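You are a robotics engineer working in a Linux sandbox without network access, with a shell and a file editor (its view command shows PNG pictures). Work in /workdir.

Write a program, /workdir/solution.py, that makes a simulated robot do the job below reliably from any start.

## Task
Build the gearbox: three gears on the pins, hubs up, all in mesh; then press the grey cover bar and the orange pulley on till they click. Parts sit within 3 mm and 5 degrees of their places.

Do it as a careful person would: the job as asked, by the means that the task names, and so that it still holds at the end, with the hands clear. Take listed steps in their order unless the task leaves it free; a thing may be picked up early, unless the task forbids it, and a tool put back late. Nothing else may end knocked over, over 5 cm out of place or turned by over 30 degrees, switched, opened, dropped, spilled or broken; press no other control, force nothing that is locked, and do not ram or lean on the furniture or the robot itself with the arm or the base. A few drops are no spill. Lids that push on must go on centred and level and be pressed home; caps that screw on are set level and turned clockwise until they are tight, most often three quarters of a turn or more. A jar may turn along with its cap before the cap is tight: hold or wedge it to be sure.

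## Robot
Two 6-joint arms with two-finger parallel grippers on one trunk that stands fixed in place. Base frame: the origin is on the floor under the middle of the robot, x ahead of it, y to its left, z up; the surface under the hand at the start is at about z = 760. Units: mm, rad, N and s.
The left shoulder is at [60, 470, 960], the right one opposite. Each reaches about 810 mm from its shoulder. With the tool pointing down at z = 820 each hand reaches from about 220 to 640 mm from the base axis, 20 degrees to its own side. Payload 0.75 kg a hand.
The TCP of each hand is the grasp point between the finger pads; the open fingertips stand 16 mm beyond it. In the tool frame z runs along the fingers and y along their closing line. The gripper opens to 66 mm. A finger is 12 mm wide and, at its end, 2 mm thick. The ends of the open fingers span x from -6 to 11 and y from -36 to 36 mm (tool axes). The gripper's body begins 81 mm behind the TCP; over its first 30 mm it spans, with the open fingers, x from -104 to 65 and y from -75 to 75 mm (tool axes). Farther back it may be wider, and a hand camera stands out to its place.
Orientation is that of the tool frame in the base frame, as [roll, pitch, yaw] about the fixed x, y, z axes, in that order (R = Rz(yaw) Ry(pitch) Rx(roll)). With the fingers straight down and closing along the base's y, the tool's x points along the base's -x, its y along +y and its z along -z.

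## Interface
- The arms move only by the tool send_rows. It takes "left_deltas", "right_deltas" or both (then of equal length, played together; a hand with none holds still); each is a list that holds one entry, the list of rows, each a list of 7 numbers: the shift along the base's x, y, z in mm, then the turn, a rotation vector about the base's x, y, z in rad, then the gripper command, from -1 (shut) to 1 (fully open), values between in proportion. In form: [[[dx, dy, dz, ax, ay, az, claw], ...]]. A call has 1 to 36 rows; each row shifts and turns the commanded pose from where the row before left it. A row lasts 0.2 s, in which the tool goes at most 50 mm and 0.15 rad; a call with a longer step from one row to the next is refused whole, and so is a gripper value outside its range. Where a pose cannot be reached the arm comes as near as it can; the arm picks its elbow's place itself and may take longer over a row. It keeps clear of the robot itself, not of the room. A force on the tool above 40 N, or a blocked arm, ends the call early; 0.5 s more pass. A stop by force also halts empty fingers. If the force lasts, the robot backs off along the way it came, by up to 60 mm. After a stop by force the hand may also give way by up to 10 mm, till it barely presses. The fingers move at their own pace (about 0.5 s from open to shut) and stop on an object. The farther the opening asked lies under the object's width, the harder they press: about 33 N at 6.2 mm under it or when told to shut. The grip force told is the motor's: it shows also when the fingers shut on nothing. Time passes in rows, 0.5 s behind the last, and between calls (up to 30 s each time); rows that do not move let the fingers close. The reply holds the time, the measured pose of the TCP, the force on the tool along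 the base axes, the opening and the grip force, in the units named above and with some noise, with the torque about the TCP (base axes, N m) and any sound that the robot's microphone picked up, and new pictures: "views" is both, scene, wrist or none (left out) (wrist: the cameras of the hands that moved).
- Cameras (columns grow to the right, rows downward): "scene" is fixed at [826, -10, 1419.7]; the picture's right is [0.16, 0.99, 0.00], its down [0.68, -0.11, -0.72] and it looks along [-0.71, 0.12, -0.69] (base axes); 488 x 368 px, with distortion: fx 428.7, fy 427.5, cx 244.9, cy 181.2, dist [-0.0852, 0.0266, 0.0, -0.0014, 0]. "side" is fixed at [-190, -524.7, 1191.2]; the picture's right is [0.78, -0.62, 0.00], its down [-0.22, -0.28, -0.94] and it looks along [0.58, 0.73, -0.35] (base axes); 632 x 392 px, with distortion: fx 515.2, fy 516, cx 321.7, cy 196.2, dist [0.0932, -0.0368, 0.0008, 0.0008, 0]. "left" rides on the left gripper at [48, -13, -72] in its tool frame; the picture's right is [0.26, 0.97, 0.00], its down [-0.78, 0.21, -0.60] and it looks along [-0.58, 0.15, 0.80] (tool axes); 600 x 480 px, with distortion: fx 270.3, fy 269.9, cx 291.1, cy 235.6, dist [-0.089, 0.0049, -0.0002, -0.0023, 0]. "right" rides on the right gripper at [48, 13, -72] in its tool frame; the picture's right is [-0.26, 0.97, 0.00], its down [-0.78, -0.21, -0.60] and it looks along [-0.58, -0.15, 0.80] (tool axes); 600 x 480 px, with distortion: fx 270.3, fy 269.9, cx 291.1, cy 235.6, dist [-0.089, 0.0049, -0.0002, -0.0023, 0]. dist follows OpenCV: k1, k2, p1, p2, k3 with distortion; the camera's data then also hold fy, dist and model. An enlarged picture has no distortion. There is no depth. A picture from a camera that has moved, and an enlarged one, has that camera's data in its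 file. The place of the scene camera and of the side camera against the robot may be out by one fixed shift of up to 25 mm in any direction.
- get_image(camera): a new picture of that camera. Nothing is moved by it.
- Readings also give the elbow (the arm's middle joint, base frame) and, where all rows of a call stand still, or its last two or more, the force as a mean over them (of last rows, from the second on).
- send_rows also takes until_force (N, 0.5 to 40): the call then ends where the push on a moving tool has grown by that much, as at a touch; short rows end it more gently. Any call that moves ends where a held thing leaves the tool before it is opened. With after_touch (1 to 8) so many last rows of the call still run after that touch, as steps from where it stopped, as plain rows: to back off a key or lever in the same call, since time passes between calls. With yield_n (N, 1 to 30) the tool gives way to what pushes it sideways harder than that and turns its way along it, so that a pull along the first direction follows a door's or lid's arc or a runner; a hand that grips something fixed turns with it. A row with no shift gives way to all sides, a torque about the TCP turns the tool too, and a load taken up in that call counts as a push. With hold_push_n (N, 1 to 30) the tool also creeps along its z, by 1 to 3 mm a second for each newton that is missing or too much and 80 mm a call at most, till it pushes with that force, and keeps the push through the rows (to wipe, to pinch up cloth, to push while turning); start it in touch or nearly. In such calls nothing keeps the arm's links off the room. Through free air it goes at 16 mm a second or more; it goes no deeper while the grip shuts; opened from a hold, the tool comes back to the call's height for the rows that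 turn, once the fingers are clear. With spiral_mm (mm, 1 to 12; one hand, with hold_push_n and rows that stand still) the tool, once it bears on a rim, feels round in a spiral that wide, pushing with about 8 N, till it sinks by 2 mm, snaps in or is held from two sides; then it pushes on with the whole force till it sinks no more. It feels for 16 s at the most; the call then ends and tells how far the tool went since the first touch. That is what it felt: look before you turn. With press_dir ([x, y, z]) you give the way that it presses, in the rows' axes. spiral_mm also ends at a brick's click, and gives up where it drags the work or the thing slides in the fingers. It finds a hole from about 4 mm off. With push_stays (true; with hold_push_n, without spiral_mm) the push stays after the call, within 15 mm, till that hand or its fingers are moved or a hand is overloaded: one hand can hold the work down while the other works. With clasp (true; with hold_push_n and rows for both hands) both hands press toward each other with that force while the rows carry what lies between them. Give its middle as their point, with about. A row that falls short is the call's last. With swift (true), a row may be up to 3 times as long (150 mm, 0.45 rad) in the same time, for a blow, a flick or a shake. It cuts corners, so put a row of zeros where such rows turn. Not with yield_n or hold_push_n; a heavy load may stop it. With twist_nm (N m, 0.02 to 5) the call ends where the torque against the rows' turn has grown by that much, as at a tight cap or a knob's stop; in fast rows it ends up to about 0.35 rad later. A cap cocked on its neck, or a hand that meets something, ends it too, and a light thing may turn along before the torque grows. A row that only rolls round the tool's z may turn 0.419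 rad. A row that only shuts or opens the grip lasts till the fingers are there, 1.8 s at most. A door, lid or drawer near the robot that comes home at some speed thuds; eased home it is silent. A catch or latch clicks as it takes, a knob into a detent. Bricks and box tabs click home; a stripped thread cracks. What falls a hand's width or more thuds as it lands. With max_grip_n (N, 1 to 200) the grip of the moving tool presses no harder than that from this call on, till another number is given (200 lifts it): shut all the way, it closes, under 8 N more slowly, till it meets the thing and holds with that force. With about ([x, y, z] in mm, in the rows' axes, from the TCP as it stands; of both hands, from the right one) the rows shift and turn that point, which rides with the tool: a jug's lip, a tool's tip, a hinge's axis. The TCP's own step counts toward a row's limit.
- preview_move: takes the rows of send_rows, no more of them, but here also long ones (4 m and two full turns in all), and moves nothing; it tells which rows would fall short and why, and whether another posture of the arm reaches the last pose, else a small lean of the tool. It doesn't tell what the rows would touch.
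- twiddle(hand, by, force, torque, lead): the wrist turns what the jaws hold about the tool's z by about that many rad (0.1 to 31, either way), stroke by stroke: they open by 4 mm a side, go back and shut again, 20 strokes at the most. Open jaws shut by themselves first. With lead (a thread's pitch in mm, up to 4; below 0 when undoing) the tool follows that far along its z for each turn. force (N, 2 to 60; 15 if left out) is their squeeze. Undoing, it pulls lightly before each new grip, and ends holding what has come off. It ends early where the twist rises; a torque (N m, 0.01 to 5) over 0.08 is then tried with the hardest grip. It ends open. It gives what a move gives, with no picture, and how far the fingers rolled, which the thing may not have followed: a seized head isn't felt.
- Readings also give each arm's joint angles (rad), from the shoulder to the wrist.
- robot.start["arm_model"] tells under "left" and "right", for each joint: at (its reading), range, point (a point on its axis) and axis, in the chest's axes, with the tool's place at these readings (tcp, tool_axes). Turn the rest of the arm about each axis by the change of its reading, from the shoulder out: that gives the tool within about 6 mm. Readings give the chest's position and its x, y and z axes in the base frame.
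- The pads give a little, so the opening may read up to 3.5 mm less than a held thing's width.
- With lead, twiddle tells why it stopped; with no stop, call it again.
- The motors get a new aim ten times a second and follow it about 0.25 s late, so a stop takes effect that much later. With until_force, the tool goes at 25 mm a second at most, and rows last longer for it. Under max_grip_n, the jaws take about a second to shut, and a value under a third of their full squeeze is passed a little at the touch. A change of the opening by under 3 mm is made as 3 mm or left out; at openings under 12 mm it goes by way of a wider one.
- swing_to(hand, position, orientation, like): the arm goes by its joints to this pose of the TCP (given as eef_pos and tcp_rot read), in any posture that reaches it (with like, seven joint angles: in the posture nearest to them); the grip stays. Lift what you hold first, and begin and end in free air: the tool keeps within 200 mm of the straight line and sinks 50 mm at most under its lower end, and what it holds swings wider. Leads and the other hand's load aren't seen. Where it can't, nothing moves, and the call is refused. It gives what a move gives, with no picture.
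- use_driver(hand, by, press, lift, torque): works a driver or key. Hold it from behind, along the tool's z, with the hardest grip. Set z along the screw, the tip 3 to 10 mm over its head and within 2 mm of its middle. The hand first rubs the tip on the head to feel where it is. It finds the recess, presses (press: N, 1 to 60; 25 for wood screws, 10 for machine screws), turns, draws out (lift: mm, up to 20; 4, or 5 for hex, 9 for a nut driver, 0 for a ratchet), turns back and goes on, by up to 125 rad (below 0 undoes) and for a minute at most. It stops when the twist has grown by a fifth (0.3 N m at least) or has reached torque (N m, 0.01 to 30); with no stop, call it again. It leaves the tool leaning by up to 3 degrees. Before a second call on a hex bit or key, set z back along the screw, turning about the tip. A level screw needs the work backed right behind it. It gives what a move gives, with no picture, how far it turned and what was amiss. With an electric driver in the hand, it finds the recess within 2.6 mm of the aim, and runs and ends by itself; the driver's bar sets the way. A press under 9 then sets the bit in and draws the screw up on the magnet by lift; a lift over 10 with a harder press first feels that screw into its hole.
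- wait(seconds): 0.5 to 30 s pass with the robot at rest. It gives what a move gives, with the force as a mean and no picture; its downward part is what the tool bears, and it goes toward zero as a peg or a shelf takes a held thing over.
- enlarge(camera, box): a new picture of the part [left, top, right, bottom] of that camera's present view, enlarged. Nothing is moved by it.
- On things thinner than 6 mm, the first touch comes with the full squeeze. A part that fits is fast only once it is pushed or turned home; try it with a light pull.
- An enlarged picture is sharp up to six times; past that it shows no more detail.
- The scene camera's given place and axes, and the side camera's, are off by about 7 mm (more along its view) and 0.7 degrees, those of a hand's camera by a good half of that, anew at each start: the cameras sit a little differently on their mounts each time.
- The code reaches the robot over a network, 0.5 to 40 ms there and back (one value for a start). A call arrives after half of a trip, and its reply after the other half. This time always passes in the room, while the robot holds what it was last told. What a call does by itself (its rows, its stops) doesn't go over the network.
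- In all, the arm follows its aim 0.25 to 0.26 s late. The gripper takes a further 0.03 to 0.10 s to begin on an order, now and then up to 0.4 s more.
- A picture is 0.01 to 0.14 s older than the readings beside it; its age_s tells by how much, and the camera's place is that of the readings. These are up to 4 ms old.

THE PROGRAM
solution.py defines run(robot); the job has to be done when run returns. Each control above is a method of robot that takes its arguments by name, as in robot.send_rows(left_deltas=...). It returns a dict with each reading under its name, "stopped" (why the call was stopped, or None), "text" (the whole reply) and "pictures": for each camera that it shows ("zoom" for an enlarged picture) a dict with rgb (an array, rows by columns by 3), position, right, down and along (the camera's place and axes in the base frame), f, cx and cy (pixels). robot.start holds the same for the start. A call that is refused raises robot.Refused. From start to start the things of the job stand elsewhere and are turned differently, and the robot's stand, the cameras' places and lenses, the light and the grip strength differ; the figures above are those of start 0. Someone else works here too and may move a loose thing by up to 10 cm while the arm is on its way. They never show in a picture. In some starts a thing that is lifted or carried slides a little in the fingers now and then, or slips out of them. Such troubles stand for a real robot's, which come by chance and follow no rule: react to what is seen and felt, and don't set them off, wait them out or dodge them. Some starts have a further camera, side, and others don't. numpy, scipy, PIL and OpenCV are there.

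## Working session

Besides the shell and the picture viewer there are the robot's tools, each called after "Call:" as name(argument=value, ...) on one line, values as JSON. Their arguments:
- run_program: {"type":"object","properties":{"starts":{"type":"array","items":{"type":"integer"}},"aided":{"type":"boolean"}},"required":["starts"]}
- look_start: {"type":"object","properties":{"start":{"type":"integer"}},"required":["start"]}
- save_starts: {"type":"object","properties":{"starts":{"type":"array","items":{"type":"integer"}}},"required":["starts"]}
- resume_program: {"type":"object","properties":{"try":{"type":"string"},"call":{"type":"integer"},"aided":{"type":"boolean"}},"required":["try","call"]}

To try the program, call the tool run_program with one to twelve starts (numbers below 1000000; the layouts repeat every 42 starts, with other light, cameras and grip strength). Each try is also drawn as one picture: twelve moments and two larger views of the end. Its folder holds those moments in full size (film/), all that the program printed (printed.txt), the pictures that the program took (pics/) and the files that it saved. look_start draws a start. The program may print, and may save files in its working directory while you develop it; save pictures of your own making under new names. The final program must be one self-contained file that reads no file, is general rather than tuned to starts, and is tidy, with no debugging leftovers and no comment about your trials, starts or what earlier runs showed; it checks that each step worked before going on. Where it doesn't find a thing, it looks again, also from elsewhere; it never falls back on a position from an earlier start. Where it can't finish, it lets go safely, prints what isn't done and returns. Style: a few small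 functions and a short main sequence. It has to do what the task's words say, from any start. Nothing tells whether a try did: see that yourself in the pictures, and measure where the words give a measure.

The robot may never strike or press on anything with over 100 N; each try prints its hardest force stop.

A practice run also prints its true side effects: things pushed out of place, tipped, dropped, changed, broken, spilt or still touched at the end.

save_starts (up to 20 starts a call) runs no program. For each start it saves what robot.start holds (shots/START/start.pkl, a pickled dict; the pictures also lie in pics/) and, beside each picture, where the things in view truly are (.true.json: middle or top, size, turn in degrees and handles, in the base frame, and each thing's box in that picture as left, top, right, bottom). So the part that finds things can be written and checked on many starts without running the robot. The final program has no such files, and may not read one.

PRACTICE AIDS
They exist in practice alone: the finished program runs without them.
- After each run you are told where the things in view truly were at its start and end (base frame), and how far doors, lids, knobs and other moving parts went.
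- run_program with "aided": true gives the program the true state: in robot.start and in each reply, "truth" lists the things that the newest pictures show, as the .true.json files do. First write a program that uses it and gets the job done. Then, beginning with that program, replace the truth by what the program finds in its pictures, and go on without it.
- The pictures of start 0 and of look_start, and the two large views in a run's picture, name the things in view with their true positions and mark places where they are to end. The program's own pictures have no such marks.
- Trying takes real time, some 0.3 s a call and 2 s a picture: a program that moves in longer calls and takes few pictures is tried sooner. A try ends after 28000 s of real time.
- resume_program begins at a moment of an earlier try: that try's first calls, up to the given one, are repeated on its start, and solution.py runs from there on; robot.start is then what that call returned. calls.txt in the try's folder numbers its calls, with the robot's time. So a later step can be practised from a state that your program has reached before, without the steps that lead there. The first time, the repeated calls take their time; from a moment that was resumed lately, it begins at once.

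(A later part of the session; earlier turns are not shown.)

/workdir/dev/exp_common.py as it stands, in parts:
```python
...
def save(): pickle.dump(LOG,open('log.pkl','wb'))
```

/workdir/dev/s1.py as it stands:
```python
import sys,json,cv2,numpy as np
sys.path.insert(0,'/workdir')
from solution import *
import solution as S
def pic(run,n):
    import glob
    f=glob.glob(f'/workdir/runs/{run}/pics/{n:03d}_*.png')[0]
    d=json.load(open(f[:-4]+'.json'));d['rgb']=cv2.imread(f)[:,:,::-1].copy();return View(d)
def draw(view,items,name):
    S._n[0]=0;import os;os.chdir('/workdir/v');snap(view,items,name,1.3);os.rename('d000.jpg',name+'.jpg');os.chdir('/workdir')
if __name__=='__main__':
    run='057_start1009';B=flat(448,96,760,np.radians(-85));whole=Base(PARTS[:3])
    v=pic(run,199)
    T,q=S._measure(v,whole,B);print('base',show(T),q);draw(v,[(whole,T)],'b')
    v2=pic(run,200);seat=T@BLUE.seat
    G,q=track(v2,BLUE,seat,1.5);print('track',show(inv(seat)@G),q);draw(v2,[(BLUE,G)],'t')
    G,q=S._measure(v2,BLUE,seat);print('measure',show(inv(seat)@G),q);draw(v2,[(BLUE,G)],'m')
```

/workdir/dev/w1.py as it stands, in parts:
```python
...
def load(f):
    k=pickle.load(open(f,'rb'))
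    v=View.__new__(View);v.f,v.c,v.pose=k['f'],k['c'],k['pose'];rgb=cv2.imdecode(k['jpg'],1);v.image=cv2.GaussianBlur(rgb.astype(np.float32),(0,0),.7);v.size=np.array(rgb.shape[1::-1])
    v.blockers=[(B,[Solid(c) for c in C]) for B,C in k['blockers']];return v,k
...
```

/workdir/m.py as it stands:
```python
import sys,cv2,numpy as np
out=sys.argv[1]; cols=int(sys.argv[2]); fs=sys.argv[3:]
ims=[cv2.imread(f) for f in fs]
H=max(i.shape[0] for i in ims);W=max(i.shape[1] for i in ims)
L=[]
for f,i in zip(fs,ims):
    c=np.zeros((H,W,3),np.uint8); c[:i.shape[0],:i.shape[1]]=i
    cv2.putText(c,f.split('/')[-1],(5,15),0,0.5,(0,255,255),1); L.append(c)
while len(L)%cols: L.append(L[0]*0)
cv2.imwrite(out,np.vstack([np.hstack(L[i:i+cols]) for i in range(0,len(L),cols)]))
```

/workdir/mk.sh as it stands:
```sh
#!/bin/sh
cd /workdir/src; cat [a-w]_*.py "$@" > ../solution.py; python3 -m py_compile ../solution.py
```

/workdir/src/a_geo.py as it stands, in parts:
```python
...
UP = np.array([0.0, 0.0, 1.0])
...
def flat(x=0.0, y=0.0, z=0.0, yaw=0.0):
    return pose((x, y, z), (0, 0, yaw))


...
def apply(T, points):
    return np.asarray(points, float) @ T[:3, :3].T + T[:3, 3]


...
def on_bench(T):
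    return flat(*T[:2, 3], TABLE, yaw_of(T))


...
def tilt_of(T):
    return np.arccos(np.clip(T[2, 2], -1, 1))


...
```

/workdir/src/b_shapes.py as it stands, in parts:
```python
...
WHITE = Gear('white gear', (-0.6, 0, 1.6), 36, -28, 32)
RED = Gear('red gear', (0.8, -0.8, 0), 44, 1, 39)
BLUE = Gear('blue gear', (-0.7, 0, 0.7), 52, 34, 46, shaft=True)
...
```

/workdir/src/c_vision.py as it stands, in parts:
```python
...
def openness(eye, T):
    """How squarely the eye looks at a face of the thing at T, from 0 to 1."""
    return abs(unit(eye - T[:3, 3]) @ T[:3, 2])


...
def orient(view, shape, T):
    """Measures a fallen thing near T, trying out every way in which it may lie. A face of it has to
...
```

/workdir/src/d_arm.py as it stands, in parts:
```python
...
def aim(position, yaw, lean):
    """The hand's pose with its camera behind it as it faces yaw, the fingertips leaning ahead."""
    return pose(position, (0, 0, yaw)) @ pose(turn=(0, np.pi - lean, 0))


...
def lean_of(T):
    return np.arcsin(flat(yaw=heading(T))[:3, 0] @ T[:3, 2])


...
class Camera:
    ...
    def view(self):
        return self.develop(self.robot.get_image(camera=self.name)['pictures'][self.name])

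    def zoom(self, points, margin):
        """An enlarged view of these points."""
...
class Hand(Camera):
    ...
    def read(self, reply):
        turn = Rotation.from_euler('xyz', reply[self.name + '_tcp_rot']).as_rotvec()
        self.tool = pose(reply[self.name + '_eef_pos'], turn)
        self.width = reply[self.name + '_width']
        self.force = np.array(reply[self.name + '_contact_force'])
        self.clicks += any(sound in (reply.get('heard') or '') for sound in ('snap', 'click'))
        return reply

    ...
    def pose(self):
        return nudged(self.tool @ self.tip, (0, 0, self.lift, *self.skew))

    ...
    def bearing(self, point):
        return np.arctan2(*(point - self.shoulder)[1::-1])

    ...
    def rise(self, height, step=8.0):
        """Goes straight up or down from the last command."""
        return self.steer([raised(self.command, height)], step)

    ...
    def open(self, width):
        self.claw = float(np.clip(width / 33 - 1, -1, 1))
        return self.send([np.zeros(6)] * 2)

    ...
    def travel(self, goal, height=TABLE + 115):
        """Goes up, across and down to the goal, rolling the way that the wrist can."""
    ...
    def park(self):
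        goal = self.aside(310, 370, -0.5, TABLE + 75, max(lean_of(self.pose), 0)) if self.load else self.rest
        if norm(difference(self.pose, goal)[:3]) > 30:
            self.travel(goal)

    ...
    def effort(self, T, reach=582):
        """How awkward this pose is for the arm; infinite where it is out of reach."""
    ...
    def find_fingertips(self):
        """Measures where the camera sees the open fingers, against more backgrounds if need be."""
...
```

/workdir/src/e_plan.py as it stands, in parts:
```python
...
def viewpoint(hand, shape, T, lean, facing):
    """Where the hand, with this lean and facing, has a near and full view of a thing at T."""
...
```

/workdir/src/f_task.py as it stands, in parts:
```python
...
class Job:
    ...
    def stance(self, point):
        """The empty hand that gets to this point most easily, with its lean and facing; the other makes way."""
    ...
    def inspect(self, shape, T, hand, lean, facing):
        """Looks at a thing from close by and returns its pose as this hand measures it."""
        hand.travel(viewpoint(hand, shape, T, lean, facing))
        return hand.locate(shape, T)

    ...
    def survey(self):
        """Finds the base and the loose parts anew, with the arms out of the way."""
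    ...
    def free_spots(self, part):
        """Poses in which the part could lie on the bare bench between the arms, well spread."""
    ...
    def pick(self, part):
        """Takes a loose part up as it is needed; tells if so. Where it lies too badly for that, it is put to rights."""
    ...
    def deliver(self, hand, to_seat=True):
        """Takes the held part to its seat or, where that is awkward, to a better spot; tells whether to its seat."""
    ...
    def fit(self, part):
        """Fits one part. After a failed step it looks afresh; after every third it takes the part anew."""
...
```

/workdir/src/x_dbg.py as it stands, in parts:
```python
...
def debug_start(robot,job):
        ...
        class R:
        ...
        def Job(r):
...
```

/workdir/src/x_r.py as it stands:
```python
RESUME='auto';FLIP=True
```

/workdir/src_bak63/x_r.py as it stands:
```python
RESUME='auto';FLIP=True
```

```bash
cd /workdir; P=runs/064_start4212/pics; python3 m.py v/a.png 4 $(ls $P/1[0-6][0-9]_*.png | sed -n '11,38p'); python3 - <<'E'
from PIL import Image
im=Image.open('v/a.png'); im.resize((im.width//2, im.height//2)).save('v/a.png')
E
```

```text
(no output)
```

View /workdir/v/a.png

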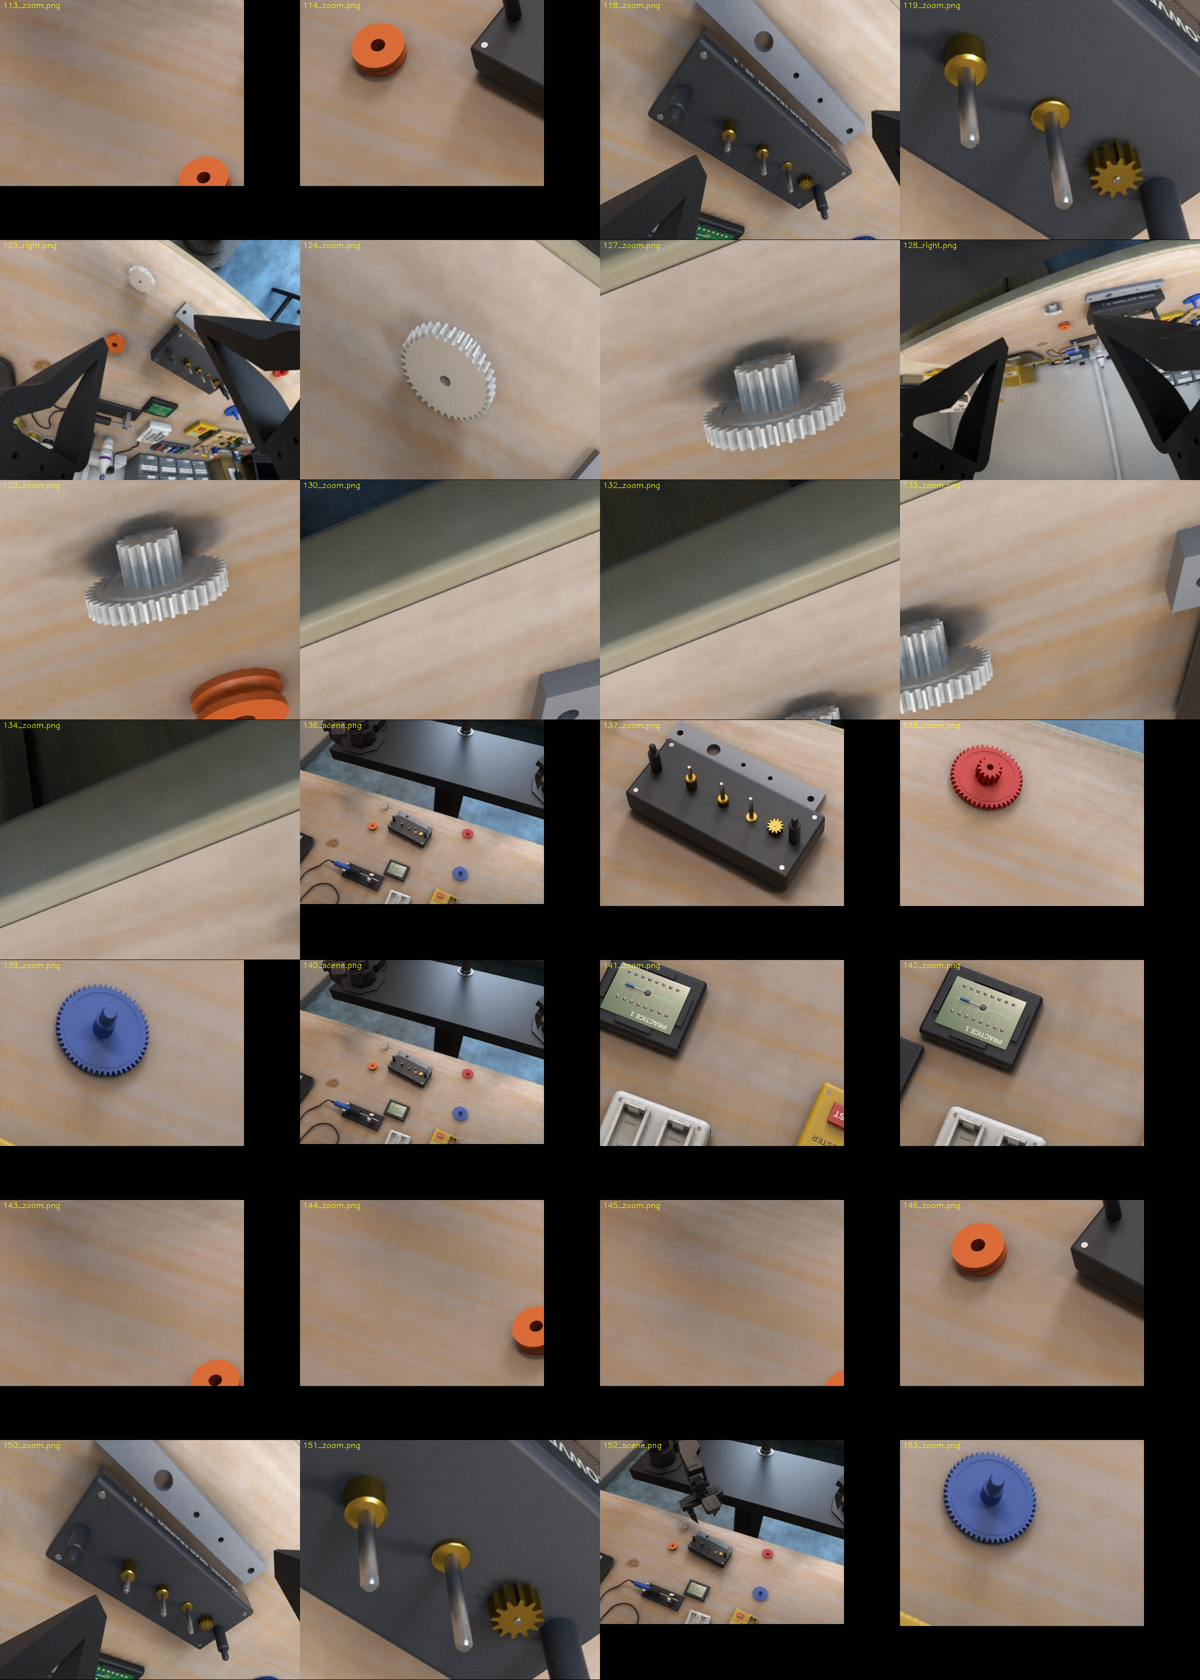

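```bash
cd /workdir; echo "RESUME=None" > src/x_r.py; ./mk.sh x_dbg.py; cat > dev/s2.py <<'E'
exec(open('/workdir/dev/s1.py').read().split("if __name__")[0])
import glob,time
run='064_start4212';c=np.array([350,-208,770.])
L=[]
for f in sorted(glob.glob(f'/workdir/runs/{run}/pics/*_zoom.json'),key=lambda f:int(f.split('/')[-1].split('_')[0])):
    n=int(f.split('/')[-1].split('_')[0])
    if n<103:continue
    d=json.load(open(f));R=np.array([d['right'],d['down'],d['along']]);l=R@(c-np.array(d['position']))
    if l[2]<10:continue
    uv=l[:2]/l[2]*d['f']+[d['cx'],d['cy']];r=20/l[2]*d['f']
    if r>30 and (uv>r*.5).all() and (uv<np.array([d['cx'],d['cy']])*2-r*.5).all():L.append(n)
print(L)
E
python3 dev/s2.py
```

```text
[111, 112, 113, 124, 127, 129, 132, 134, 143, 144, 145, 163, 264, 283, 286, 304, 305, 342, 343, 452, 471, 472, 491, 528, 529, 530, 547, 637, 655, 656, 711, 712, 713, 818, 837, 839, 892, 893, 894, 1001, 1019, 1021, 1039]
```

```bash
cd /workdir; P=runs/064_start4212/pics; python3 m.py v/a.png 8 $(for n in 163 264 283 286 304 305 342 343 452 471 472 491 528 529 530 547 637 655 656 711 712 818 837 839 892 893 1001 1019 1021 1039 111 143; do echo $P/${n}_zoom.png; done); python3 - <<'E'
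from PIL import Image
im=Image.open('v/a.png'); im.resize((im.width*3//8, im.height*3//8)).save('v/a.png')
E
```

```text
(no output)
```

View /workdir/v/a.png

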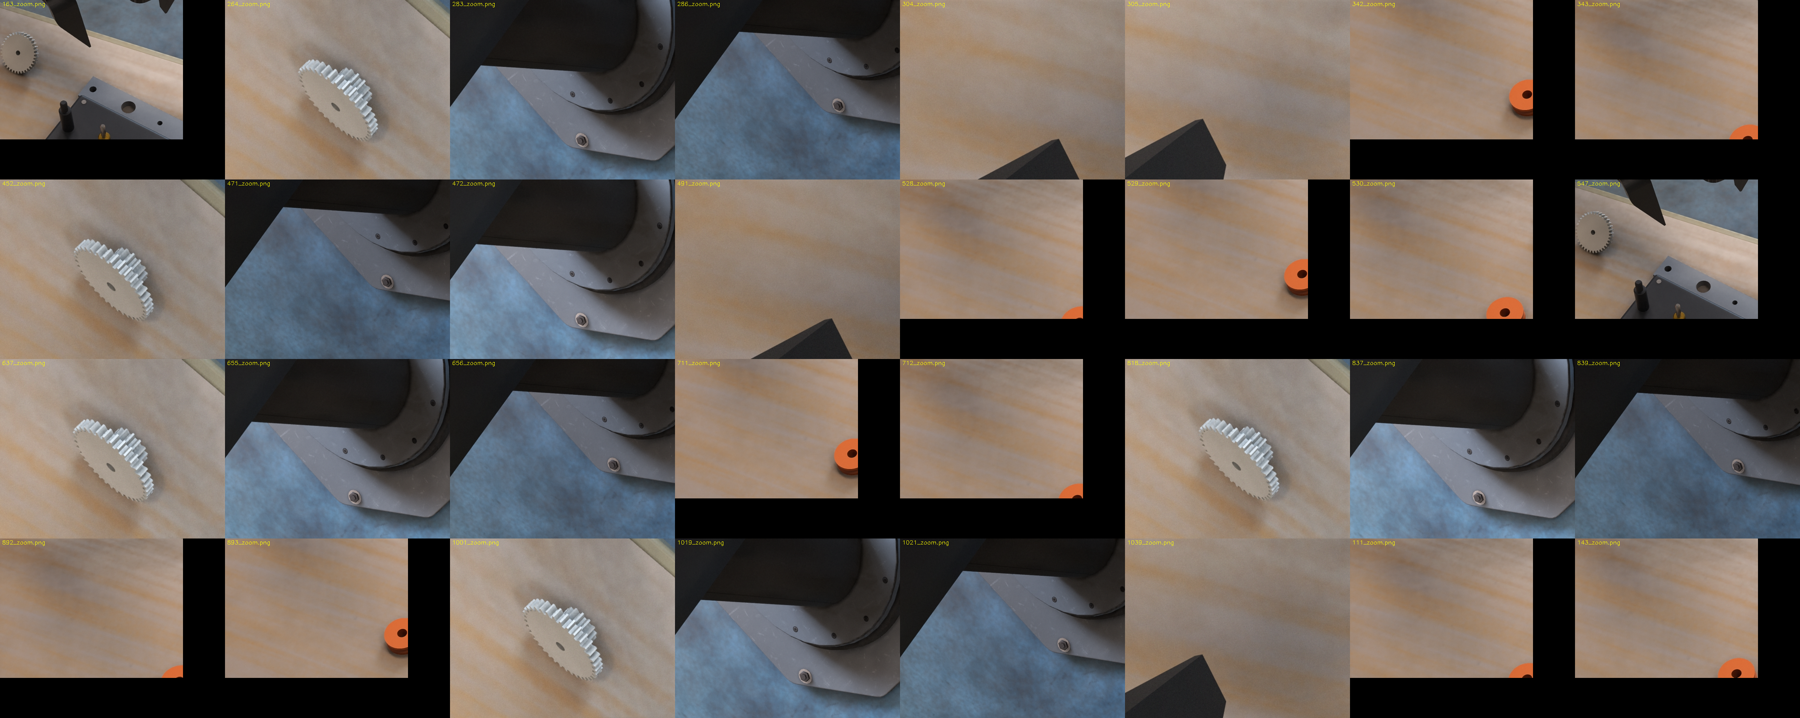

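```bash
cd /workdir; cat tr.sh; for d in runs/0[4-6]*_start*; do if [ -f $d/log.txt ]; then n=$(grep -c 'is not in the hand' $d/log.txt); if [ $n -gt 0 ]; then echo "$d $(grep 'is not in the hand' $d/log.txt | sed 's/trouble: the //; s/is not.*//' | tr '\n' ';') => $(tail -1 $d/printed.txt | cut -c1-110) calls $(wc -l < $d/calls.txt)"; fi; fi; done; ls -d runs/0[4-6]*_start* | wc -l; du -sh runs; df -h . | tail -1
```

```text
#!/bin/sh
for d in runs/$1*; do echo $d $(grep -c . $d/calls.txt) $(grep -c "heard: snap" $d/log.txt); grep "trouble\|drag\|hold \|found\|said\|fallen" $d/log.txt | grep -v "first touch" | sed 's/ q .*//' | cut -c1-140; done
runs/041_start13 c60 #23 white gear ; => Not fitted: cover bar, pulley (the cover bar is out of reach). calls 194
runs/041_start16 c54 #21 white gear ; => Not fitted: white gear, red gear, blue gear, cover bar, pulley (the white gear is nowhere to be seen). calls 560
runs/041_start21 c49 #14 white gear ; => c371 #174 heard: snap calls 376
runs/045_start7 c73 #132 red gear ; => c73 #132 the red gear is not in the hand calls 329
runs/053_start4 c54 #18 pulley ; => c123 #55 heard: snap calls 495
runs/055_start25 c203 #94 cover bar ; => c340 #161 heard: snap calls 344
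85
8.9G	runs
/dev/vda        252G   11G   71G  14% /
```

```bash
cd /workdir; cat > dev/s3.py <<'E'
exec(open('/workdir/dev/s1.py').read().split("if __name__")[0])
import glob,time
run='064_start4212';c=np.array([350,-208,770.])
S._G['in']=1
ims=[]
for n in (124,127,129,163,264,452,637,818):
    v=pic(run,n)
    # guess: along the picture's centre ray for hand pictures
    d=norm(c-v.eye);g=c if n in(163,127,129) else v.eye+v.pose[:3,2]*d
    t=time.time();T,q=orient(v,WHITE,flat(*(g-WHITE.middle)))
    qp=fit(v,WHITE.plain_edges,T,(.5,.3,.3),[.02]*3)[1]
    print(n,f'tilt {np.degrees(tilt_of(T)):.0f} q {q:.2f} plain {qp:.2f} open {openness(v.eye,T):.2f}',(apply(T,WHITE.middle)-c).round(),f'{time.time()-t:.1f}s')
    draw(v,[(WHITE,T)],f's{n}');ims.append(f'v/s{n}.jpg')
import os;os.system('python3 m.py v/a.png 4 '+' '.join(ims))
E
python3 dev/s3.py
```

```text
124 tilt 0 q 0.00 plain 0.00 open 0.83 [87. 46. 35.] 2.4s
127 tilt 51 q 0.23 plain 0.26 open 0.39 [ 9.  2. 16.] 2.7s
129 tilt 44 q 0.31 plain 0.24 open 0.29 [12.  2. 17.] 2.8s
163 tilt 119 q 0.36 plain 0.45 open 0.85 [22. 17. 54.] 2.8s
264 tilt 0 q 0.00 plain 0.00 open 0.82 [ 31. 111.  27.] 2.5s
452 tilt 0 q 0.00 plain 0.00 open 0.82 [ 30. 112.  27.] 2.6s
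637 tilt 0 q 0.00 plain 0.00 open 0.83 [ 32. 112.  27.] 2.6s
818 tilt 0 q 0.00 plain 0.00 open 0.83 [ 30. 110.  27.] 2.6s
```

View /workdir/v/a.png

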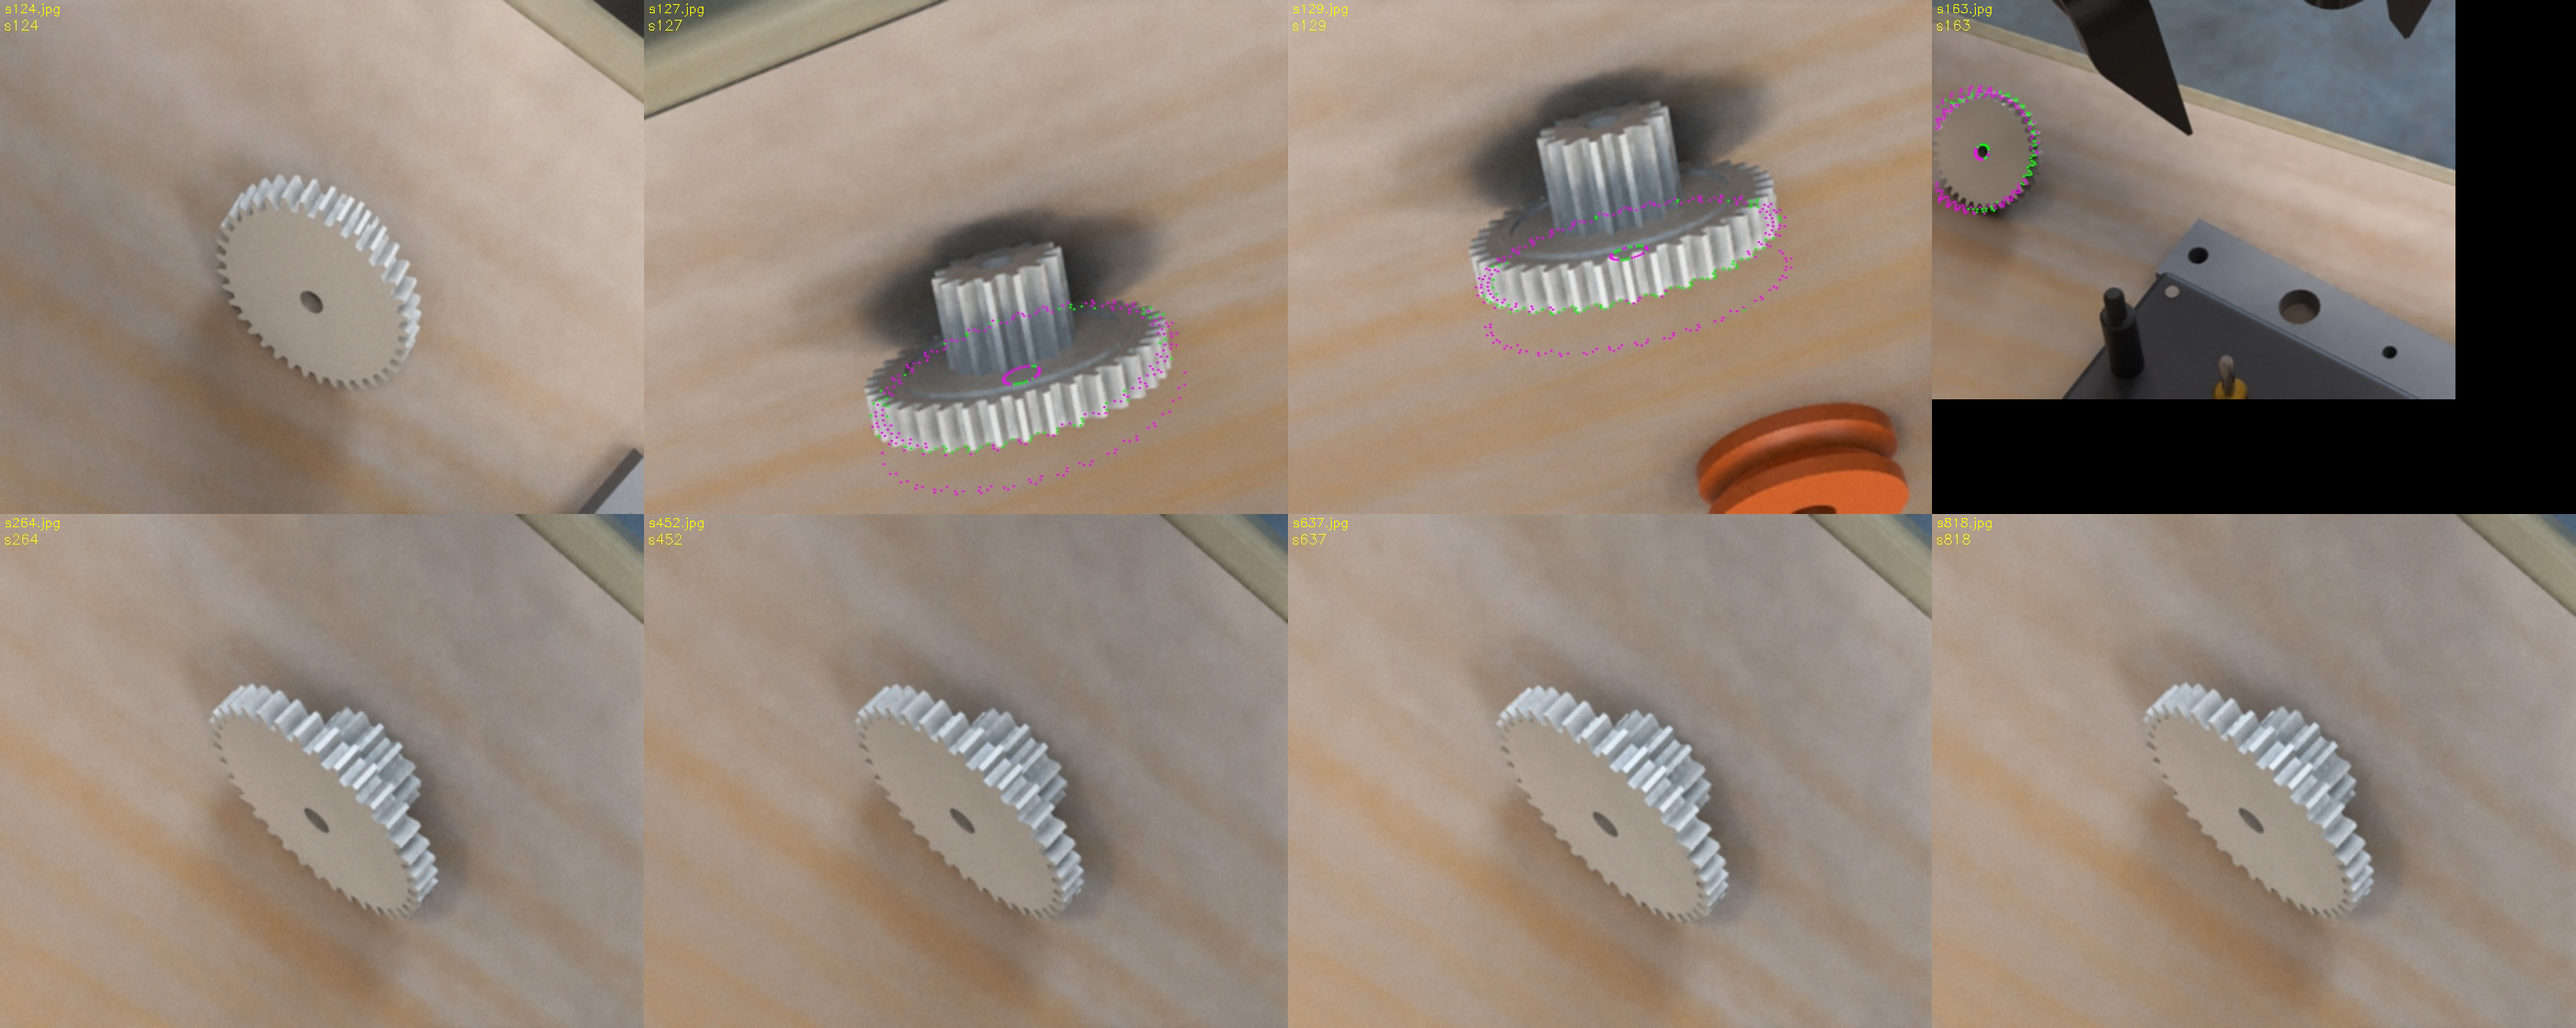

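```bash
cd /workdir; ls src dev; cat dev/dbg.py | head -60; grep -l "hzoom" src/* dev/* runs/042_start1/solution.py; sed -n '/^def run/,$p' runs/042_start1/solution.py | tail -50; python3 - <<'E'
import pickle
k=pickle.load(open('/workdir/runs/042_start1/z00_zoom.pkl','rb'));print(k['truth'])
E
```

```text
dev:
an1.py
an2.py
an3.py
an4.py
an5.py
ba0.py
c1.py
cal_base.py
cal_fing.py
cal_gear.py
cal_rest.py
clut.py
col.py
ctx.sh
dbg.py
exp_common.py
exp_head.py
gaps.py
kin.py
landings.py
plan.py
plan2.py
qb.py
reach.py
reg.py
reg2.py
reg3.py
reg4.py
s1.py
s2.py
s3.py
s4.py
slide.py
sol_024.py
sub.py
t1.py
t2.py
t3.py
t4.py
t5.py
t6.py
t7.py
t8.py
t9.py
unwrap.py
vis0.py
w1.py
w2.py
z1.py
zview.py

src:
a_geo.py
b_shapes.py
c_vision.py
d_arm.py
e_plan.py
f_task.py
x_col.py
x_dbg.py
x_exp1.py
x_exp2.py
x_exp3.py
x_exp4.py
x_exp5.py
x_exp6.py
x_r.py
import json,pickle,glob,time,sys
exec(open('/workdir/src/a_geo.py').read());exec(open('/workdir/src/b_shapes.py').read());exec(open('/workdir/src/c_vision.py').read())
np.set_printoptions(suppress=True,linewidth=200,precision=2)
BASE=Base();NAMES={'gearbox base':BASE,'white gear':WHITE,'red gear':RED,'blue gear':BLUE,'cover bar':BAR,'pulley':PULLEY}
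def loadpic(f):
    c=json.load(open(f.replace('.png','.json')));c['rgb']=cv2.imread(f)[:,:,::-1];return c
def truth(s):
    T={}
    for f in glob.glob(f'/workdir/shots/{s}/pics/*.true.json'):
        for t in json.load(open(f))['things']:
            if t['name'] in NAMES:T[NAMES[t['name']]]=flat(*t['centre'][:2],760,np.radians(t['yaw']))
    return T
def draw(view,items,sc=1.5,text=''):
    im=cv2.resize(view.image[:,:,::-1].clip(0,255).astype(np.uint8),None,fx=sc,fy=sc,interpolation=cv2.INTER_CUBIC)
    def P(p):return tuple(int(x) for x in ((np.clip(p,-3000,3000)+.5)*sc-.5)*16)
    for T,sol in view.blockers:
        for s in sol:cv2.polylines(im,[cv2.convexHull(np.array([P(p) for p in view.pixels(apply(T,s.corners))]))],True,(255,255,0),1,cv2.LINE_AA,4)
    for sh,T in items:
        eye=apply(inv(T),view.eye);E=sh.edges(eye);E=E[view.shows(apply(T,E[:,:3]))]
        if len(E)==0:continue
        pl,w=match(view,T,E,.3);W=apply(T,E[:,:3]);ok=(np.abs((pl*(W-view.eye)).sum(1))<.12+.7*view.grain(T[:3,3]))&(w>.3)
        for p,o in zip(view.pixels(W),ok):cv2.circle(im,P(p),14,(0,255,0) if o else (255,0,255),-1,cv2.LINE_AA,4)
    cv2.putText(im,text,(4,16),0,.55,(0,255,255),1)
    return im
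def sheet(ims,cols,f='/workdir/v/a.png'):
    H=max(i.shape[0] for i in ims);W=max(i.shape[1] for i in ims);L=[np.pad(i,((0,H-i.shape[0]),(0,W-i.shape[1]),(0,0))) for i in ims]
    while len(L)%cols:L.append(L[0]*0)
    cv2.imwrite(f,np.vstack([np.hstack(L[i:i+cols]) for i in range(0,len(L),cols)]))
def loadk(f):
    k=pickle.load(open(f,'rb'));v=View.__new__(View);rgb=cv2.imdecode(k['jpg'],1)
    v.f,v.c,v.pose=k['f'],k['c'],k['pose'];v.image=cv2.GaussianBlur(rgb.astype(np.float32),(0,0),.7);v.size=np.array(rgb.shape[1::-1])
    v.blockers=[(B,[Solid(c) for c in S]) for B,S in k['blockers']]
    sh=Base(PARTS[:k['parts']]) if k['name']=='base' else {p.name:p for p in PARTS}[k['name']]
    return v,sh,k
def K(run,n):return loadk(glob.glob(f'/workdir/runs/{run:03d}_*/k{n:03d}.pkl')[0])
def K(run,n):
    g=f'{run:03d}_*' if isinstance(run,int) else run
    return loadk(glob.glob(f'/workdir/runs/{g}/k{n:03d}.pkl')[0])
def sigma(v,sh,T,pt):
    E=sh.edges(apply(inv(T),v.eye));E=E[v.shows(apply(T,E[:,:3]))];pl,w=match(v,T,E,.3);P=apply(T,E[:,:3]);c=apply(T,pt)
    w=w/(1+((pl*(P-v.eye)).sum(1)/.15)**2)
    J=np.c_[np.cross(P-c,pl),pl];C=inv(J.T@(J*w[:,None])+1e-9*np.eye(6))*.5**2;s=np.sqrt(np.diag(C));return len(E),np.degrees(s[:3]),s[3:]
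src/x_col.py
dev/z1.py
dev/zview.py
runs/042_start1/solution.py
            def __getattr__(s,k):return getattr(robot,k)
        def Job(r):
            j=_Job(r);j.base=Base(PARTS[:RESUME[0]]);f=j.fit;j.fit=lambda p:PARTS.index(p)>=RESUME[1] and f(p);return j
        return _run(R())
    return _run(robot)
def run(robot):
    job=Job(robot);debug_start(robot,job);rng=np.random.default_rng(int(abs(robot.start['left_eef_pos'][0])*1000+abs(robot.start['right_eef_pos'][1])*10))
    for h in job.hands:h.find_fingertips()
    first=int(rng.choice([0,1,1,2,2,3,3,4]));n=[0]
    for p in PARTS[:first]:job.fit(p)
    def truth(part):
        for c in('scene','left','right'):
            o=job.scene.robot.enlarge(camera=c,box=[0,0,400,300]) if 0 else job.scene.robot.get_image(camera=c)
            L=[t for t in o['truth'] if t['name']==part.name]
            if L:return L[0]
    def store(v,part,t,kind):
        pickle.dump(dict(jpg=cv2.imencode('.jpg',v.raw,[1,97])[1],f=v.f,c=v.c,pose=v.pose,blockers=[(B,[s.corners for s in S]) for B,S in v.blockers],name=part.name,parts=first,truth=t,origin=job.origin,kind=kind,shift=job.scene.shift,call=call),open(f'z{n[0]:02d}_{kind}.pkl','wb'))
    for part in PARTS[first:]:
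        for trial in range(4):
            try:
                while True:
                    job.survey()
                    if part not in job.loose and not job.is_seated(part) and part not in job.loose:raise Trouble('gone')
                    job.base=Base(PARTS[:first])
                    if part not in job.loose:raise Trouble('seated')
                    job.pick(part);h=job.holder;e,facing=h.placing(job.over(part))
                    if e<12:break
                    job.deliver(h,to_seat=False)
                with suppress(Trouble):job.origin=job.inspect(job.base,on_bench(job.origin),h,h.lean,facing)
                clear=8+(BLUE.seat[2,3]+BLUE.height-part.seat[2,3] if part is BAR else part.entry)
                up=rng.uniform(0,30) if rng.random()<.75 else rng.uniform(30,70)
                g=pose((*rng.normal(0,7+up/8,2),0))@h.carrying(job.origin@raised(part.seat,clear+up+(0 if part is PARTS[first] else 8)),facing)
                h.travel(raised(g,20));h.land(g);h.learn(g);h.land(g);h.load=None;h.open(part.grip+20);h.rise(40);job.park();call=_G['calls']
                t=truth(part);rel=apply(inv(on_bench(job.origin)),t['centre']).round() if t else None
                print('drop',part.name,'on',first,f'c{call} up {up:.0f}',rel,t and t['tilt'])
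                if not t:break
                if t['tilt']<4 and t['foot_top_z'][0]<762:continue
                T=flat(*t['centre'][:2],t['centre'][2]-part.height/2,np.radians(t['yaw']));c=np.array(t['centre'])
                box=c+np.array(list(itertools.product((-1,1),repeat=3)))*part.radius*.8
                store(job.scene.view(),part,t,'full');store(job.scene.zoom(box,10),part,t,'zoom')
                h,lean,facing=job.stance(c+60*UP)
                with suppress(Trouble):job.origin=job.inspect(job.base,on_bench(job.origin),h,lean,facing)
                for i,turn in enumerate((0,.8*h.side)):
                    h.travel(viewpoint(h,part,T,lean,facing+turn));store(h.view(),part,t,f'hand{i}');store(h.zoom(box,10),part,t,f'hzoom{i}')
                n[0]+=1;break
            except job.troubles as e:
                print('skip',part.name,e)
                if job.holder:job.deliver(job.holder,to_seat=False)
                else:break
    job.park()
{'name': 'white gear', 'centre': [496.0, 135.0, 770.0], 'size': [35.0, 35.0, 16.0], 'yaw': -149.0, 'tilt': 134, 'foot_top_z': [749.0, 791.0]}
```

```bash
cd /workdir; cat > src/x_col2.py <<'E'
def run(robot):
    job=Job(robot);debug_start(robot,job);rng=np.random.default_rng(int(abs(robot.start['left_eef_pos'][0])*1000+abs(robot.start['right_eef_pos'][1])*10))
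    for h in job.hands:h.find_fingertips()
    n=[0]
    def truth(part):
        for c in('scene','left','right'):
            L=[t for t in job.scene.robot.get_image(camera=c)['truth'] if t['name']==part.name]
            if L:return L[0]
    def store(v,part,t,kind):
        pickle.dump(dict(jpg=cv2.imencode('.jpg',v.raw,[1,97])[1],f=v.f,c=v.c,pose=v.pose,blockers=[(B,[s.corners for s in S]) for B,S in v.blockers],name=part.name,parts=0,truth=t,origin=job.origin,kind=kind,shift=job.scene.shift,call=call),open(f'z{n[0]:02d}_{kind}.pkl','wb'))
    for part in (WHITE,[RED,BLUE][rng.integers(2)]):
        for trial in range(6 if part is WHITE else 3):
            try:
                job.survey()
                if part not in job.loose or not job.pick(part):break
                h=job.holder;spots=job.free_spots(part)[:5]
                spots.sort(key=lambda T:h.effort(aim(T[:3,3]+110*UP,h.bearing(T[:3,3]),.6))+rng.uniform(0,2))
                p=spots[0][:3,3]+UP*rng.uniform(75,110)
                lean=lean_of(h.pose);lean=lean+.85 if lean<.15 else lean-.8
                h.travel(aim(p,h.bearing(p)+rng.uniform(-1,1),lean));h.load=None;h.open(50);job.astray=None;h.rise(40);job.park();call=_G['calls']
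                t=truth(part);print('drop',part.name,f'c{call}',t and (t['centre'],t['tilt']))
                if not t:break
                if t['tilt']<4 and t['foot_top_z'][0]<762:continue
                T=flat(*t['centre'][:2],t['centre'][2]-part.height/2);c=np.array(t['centre'])
                def box():return c+rng.normal(0,3,3)+np.array(list(itertools.product((-1,1),repeat=3)))*part.teeth*.36
                store(job.scene.view(),part,t,'full');store(job.scene.zoom(box(),22),part,t,'zoom')
                h,lean,facing=job.stance(c+90*UP)
                with suppress(Trouble):job.origin=job.inspect(job.base,on_bench(job.origin),h,lean,facing)
                for i,(turn,dl) in enumerate(((0,0),(.8,0),(-.8,0),(0,-.5),(1.4*h.side,-.2),(-1.4*h.side,-.2))[:6 if part is WHITE else 3]):
                    h.travel(viewpoint(h,part,pose((*rng.normal(0,18,2),0))@T,lean+dl,facing+turn));store(h.view(),part,t,f'hand{i}');store(h.zoom(box(),22),part,t,f'hzoom{i}')
                n[0]+=1;break
            except job.troubles as e:
                print('skip',part.name,e)
                if job.holder:job.deliver(job.holder,to_seat=False)
    job.park()
E
./mk.sh x_dbg.py x_col2.py
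```

```text
(no output)
```

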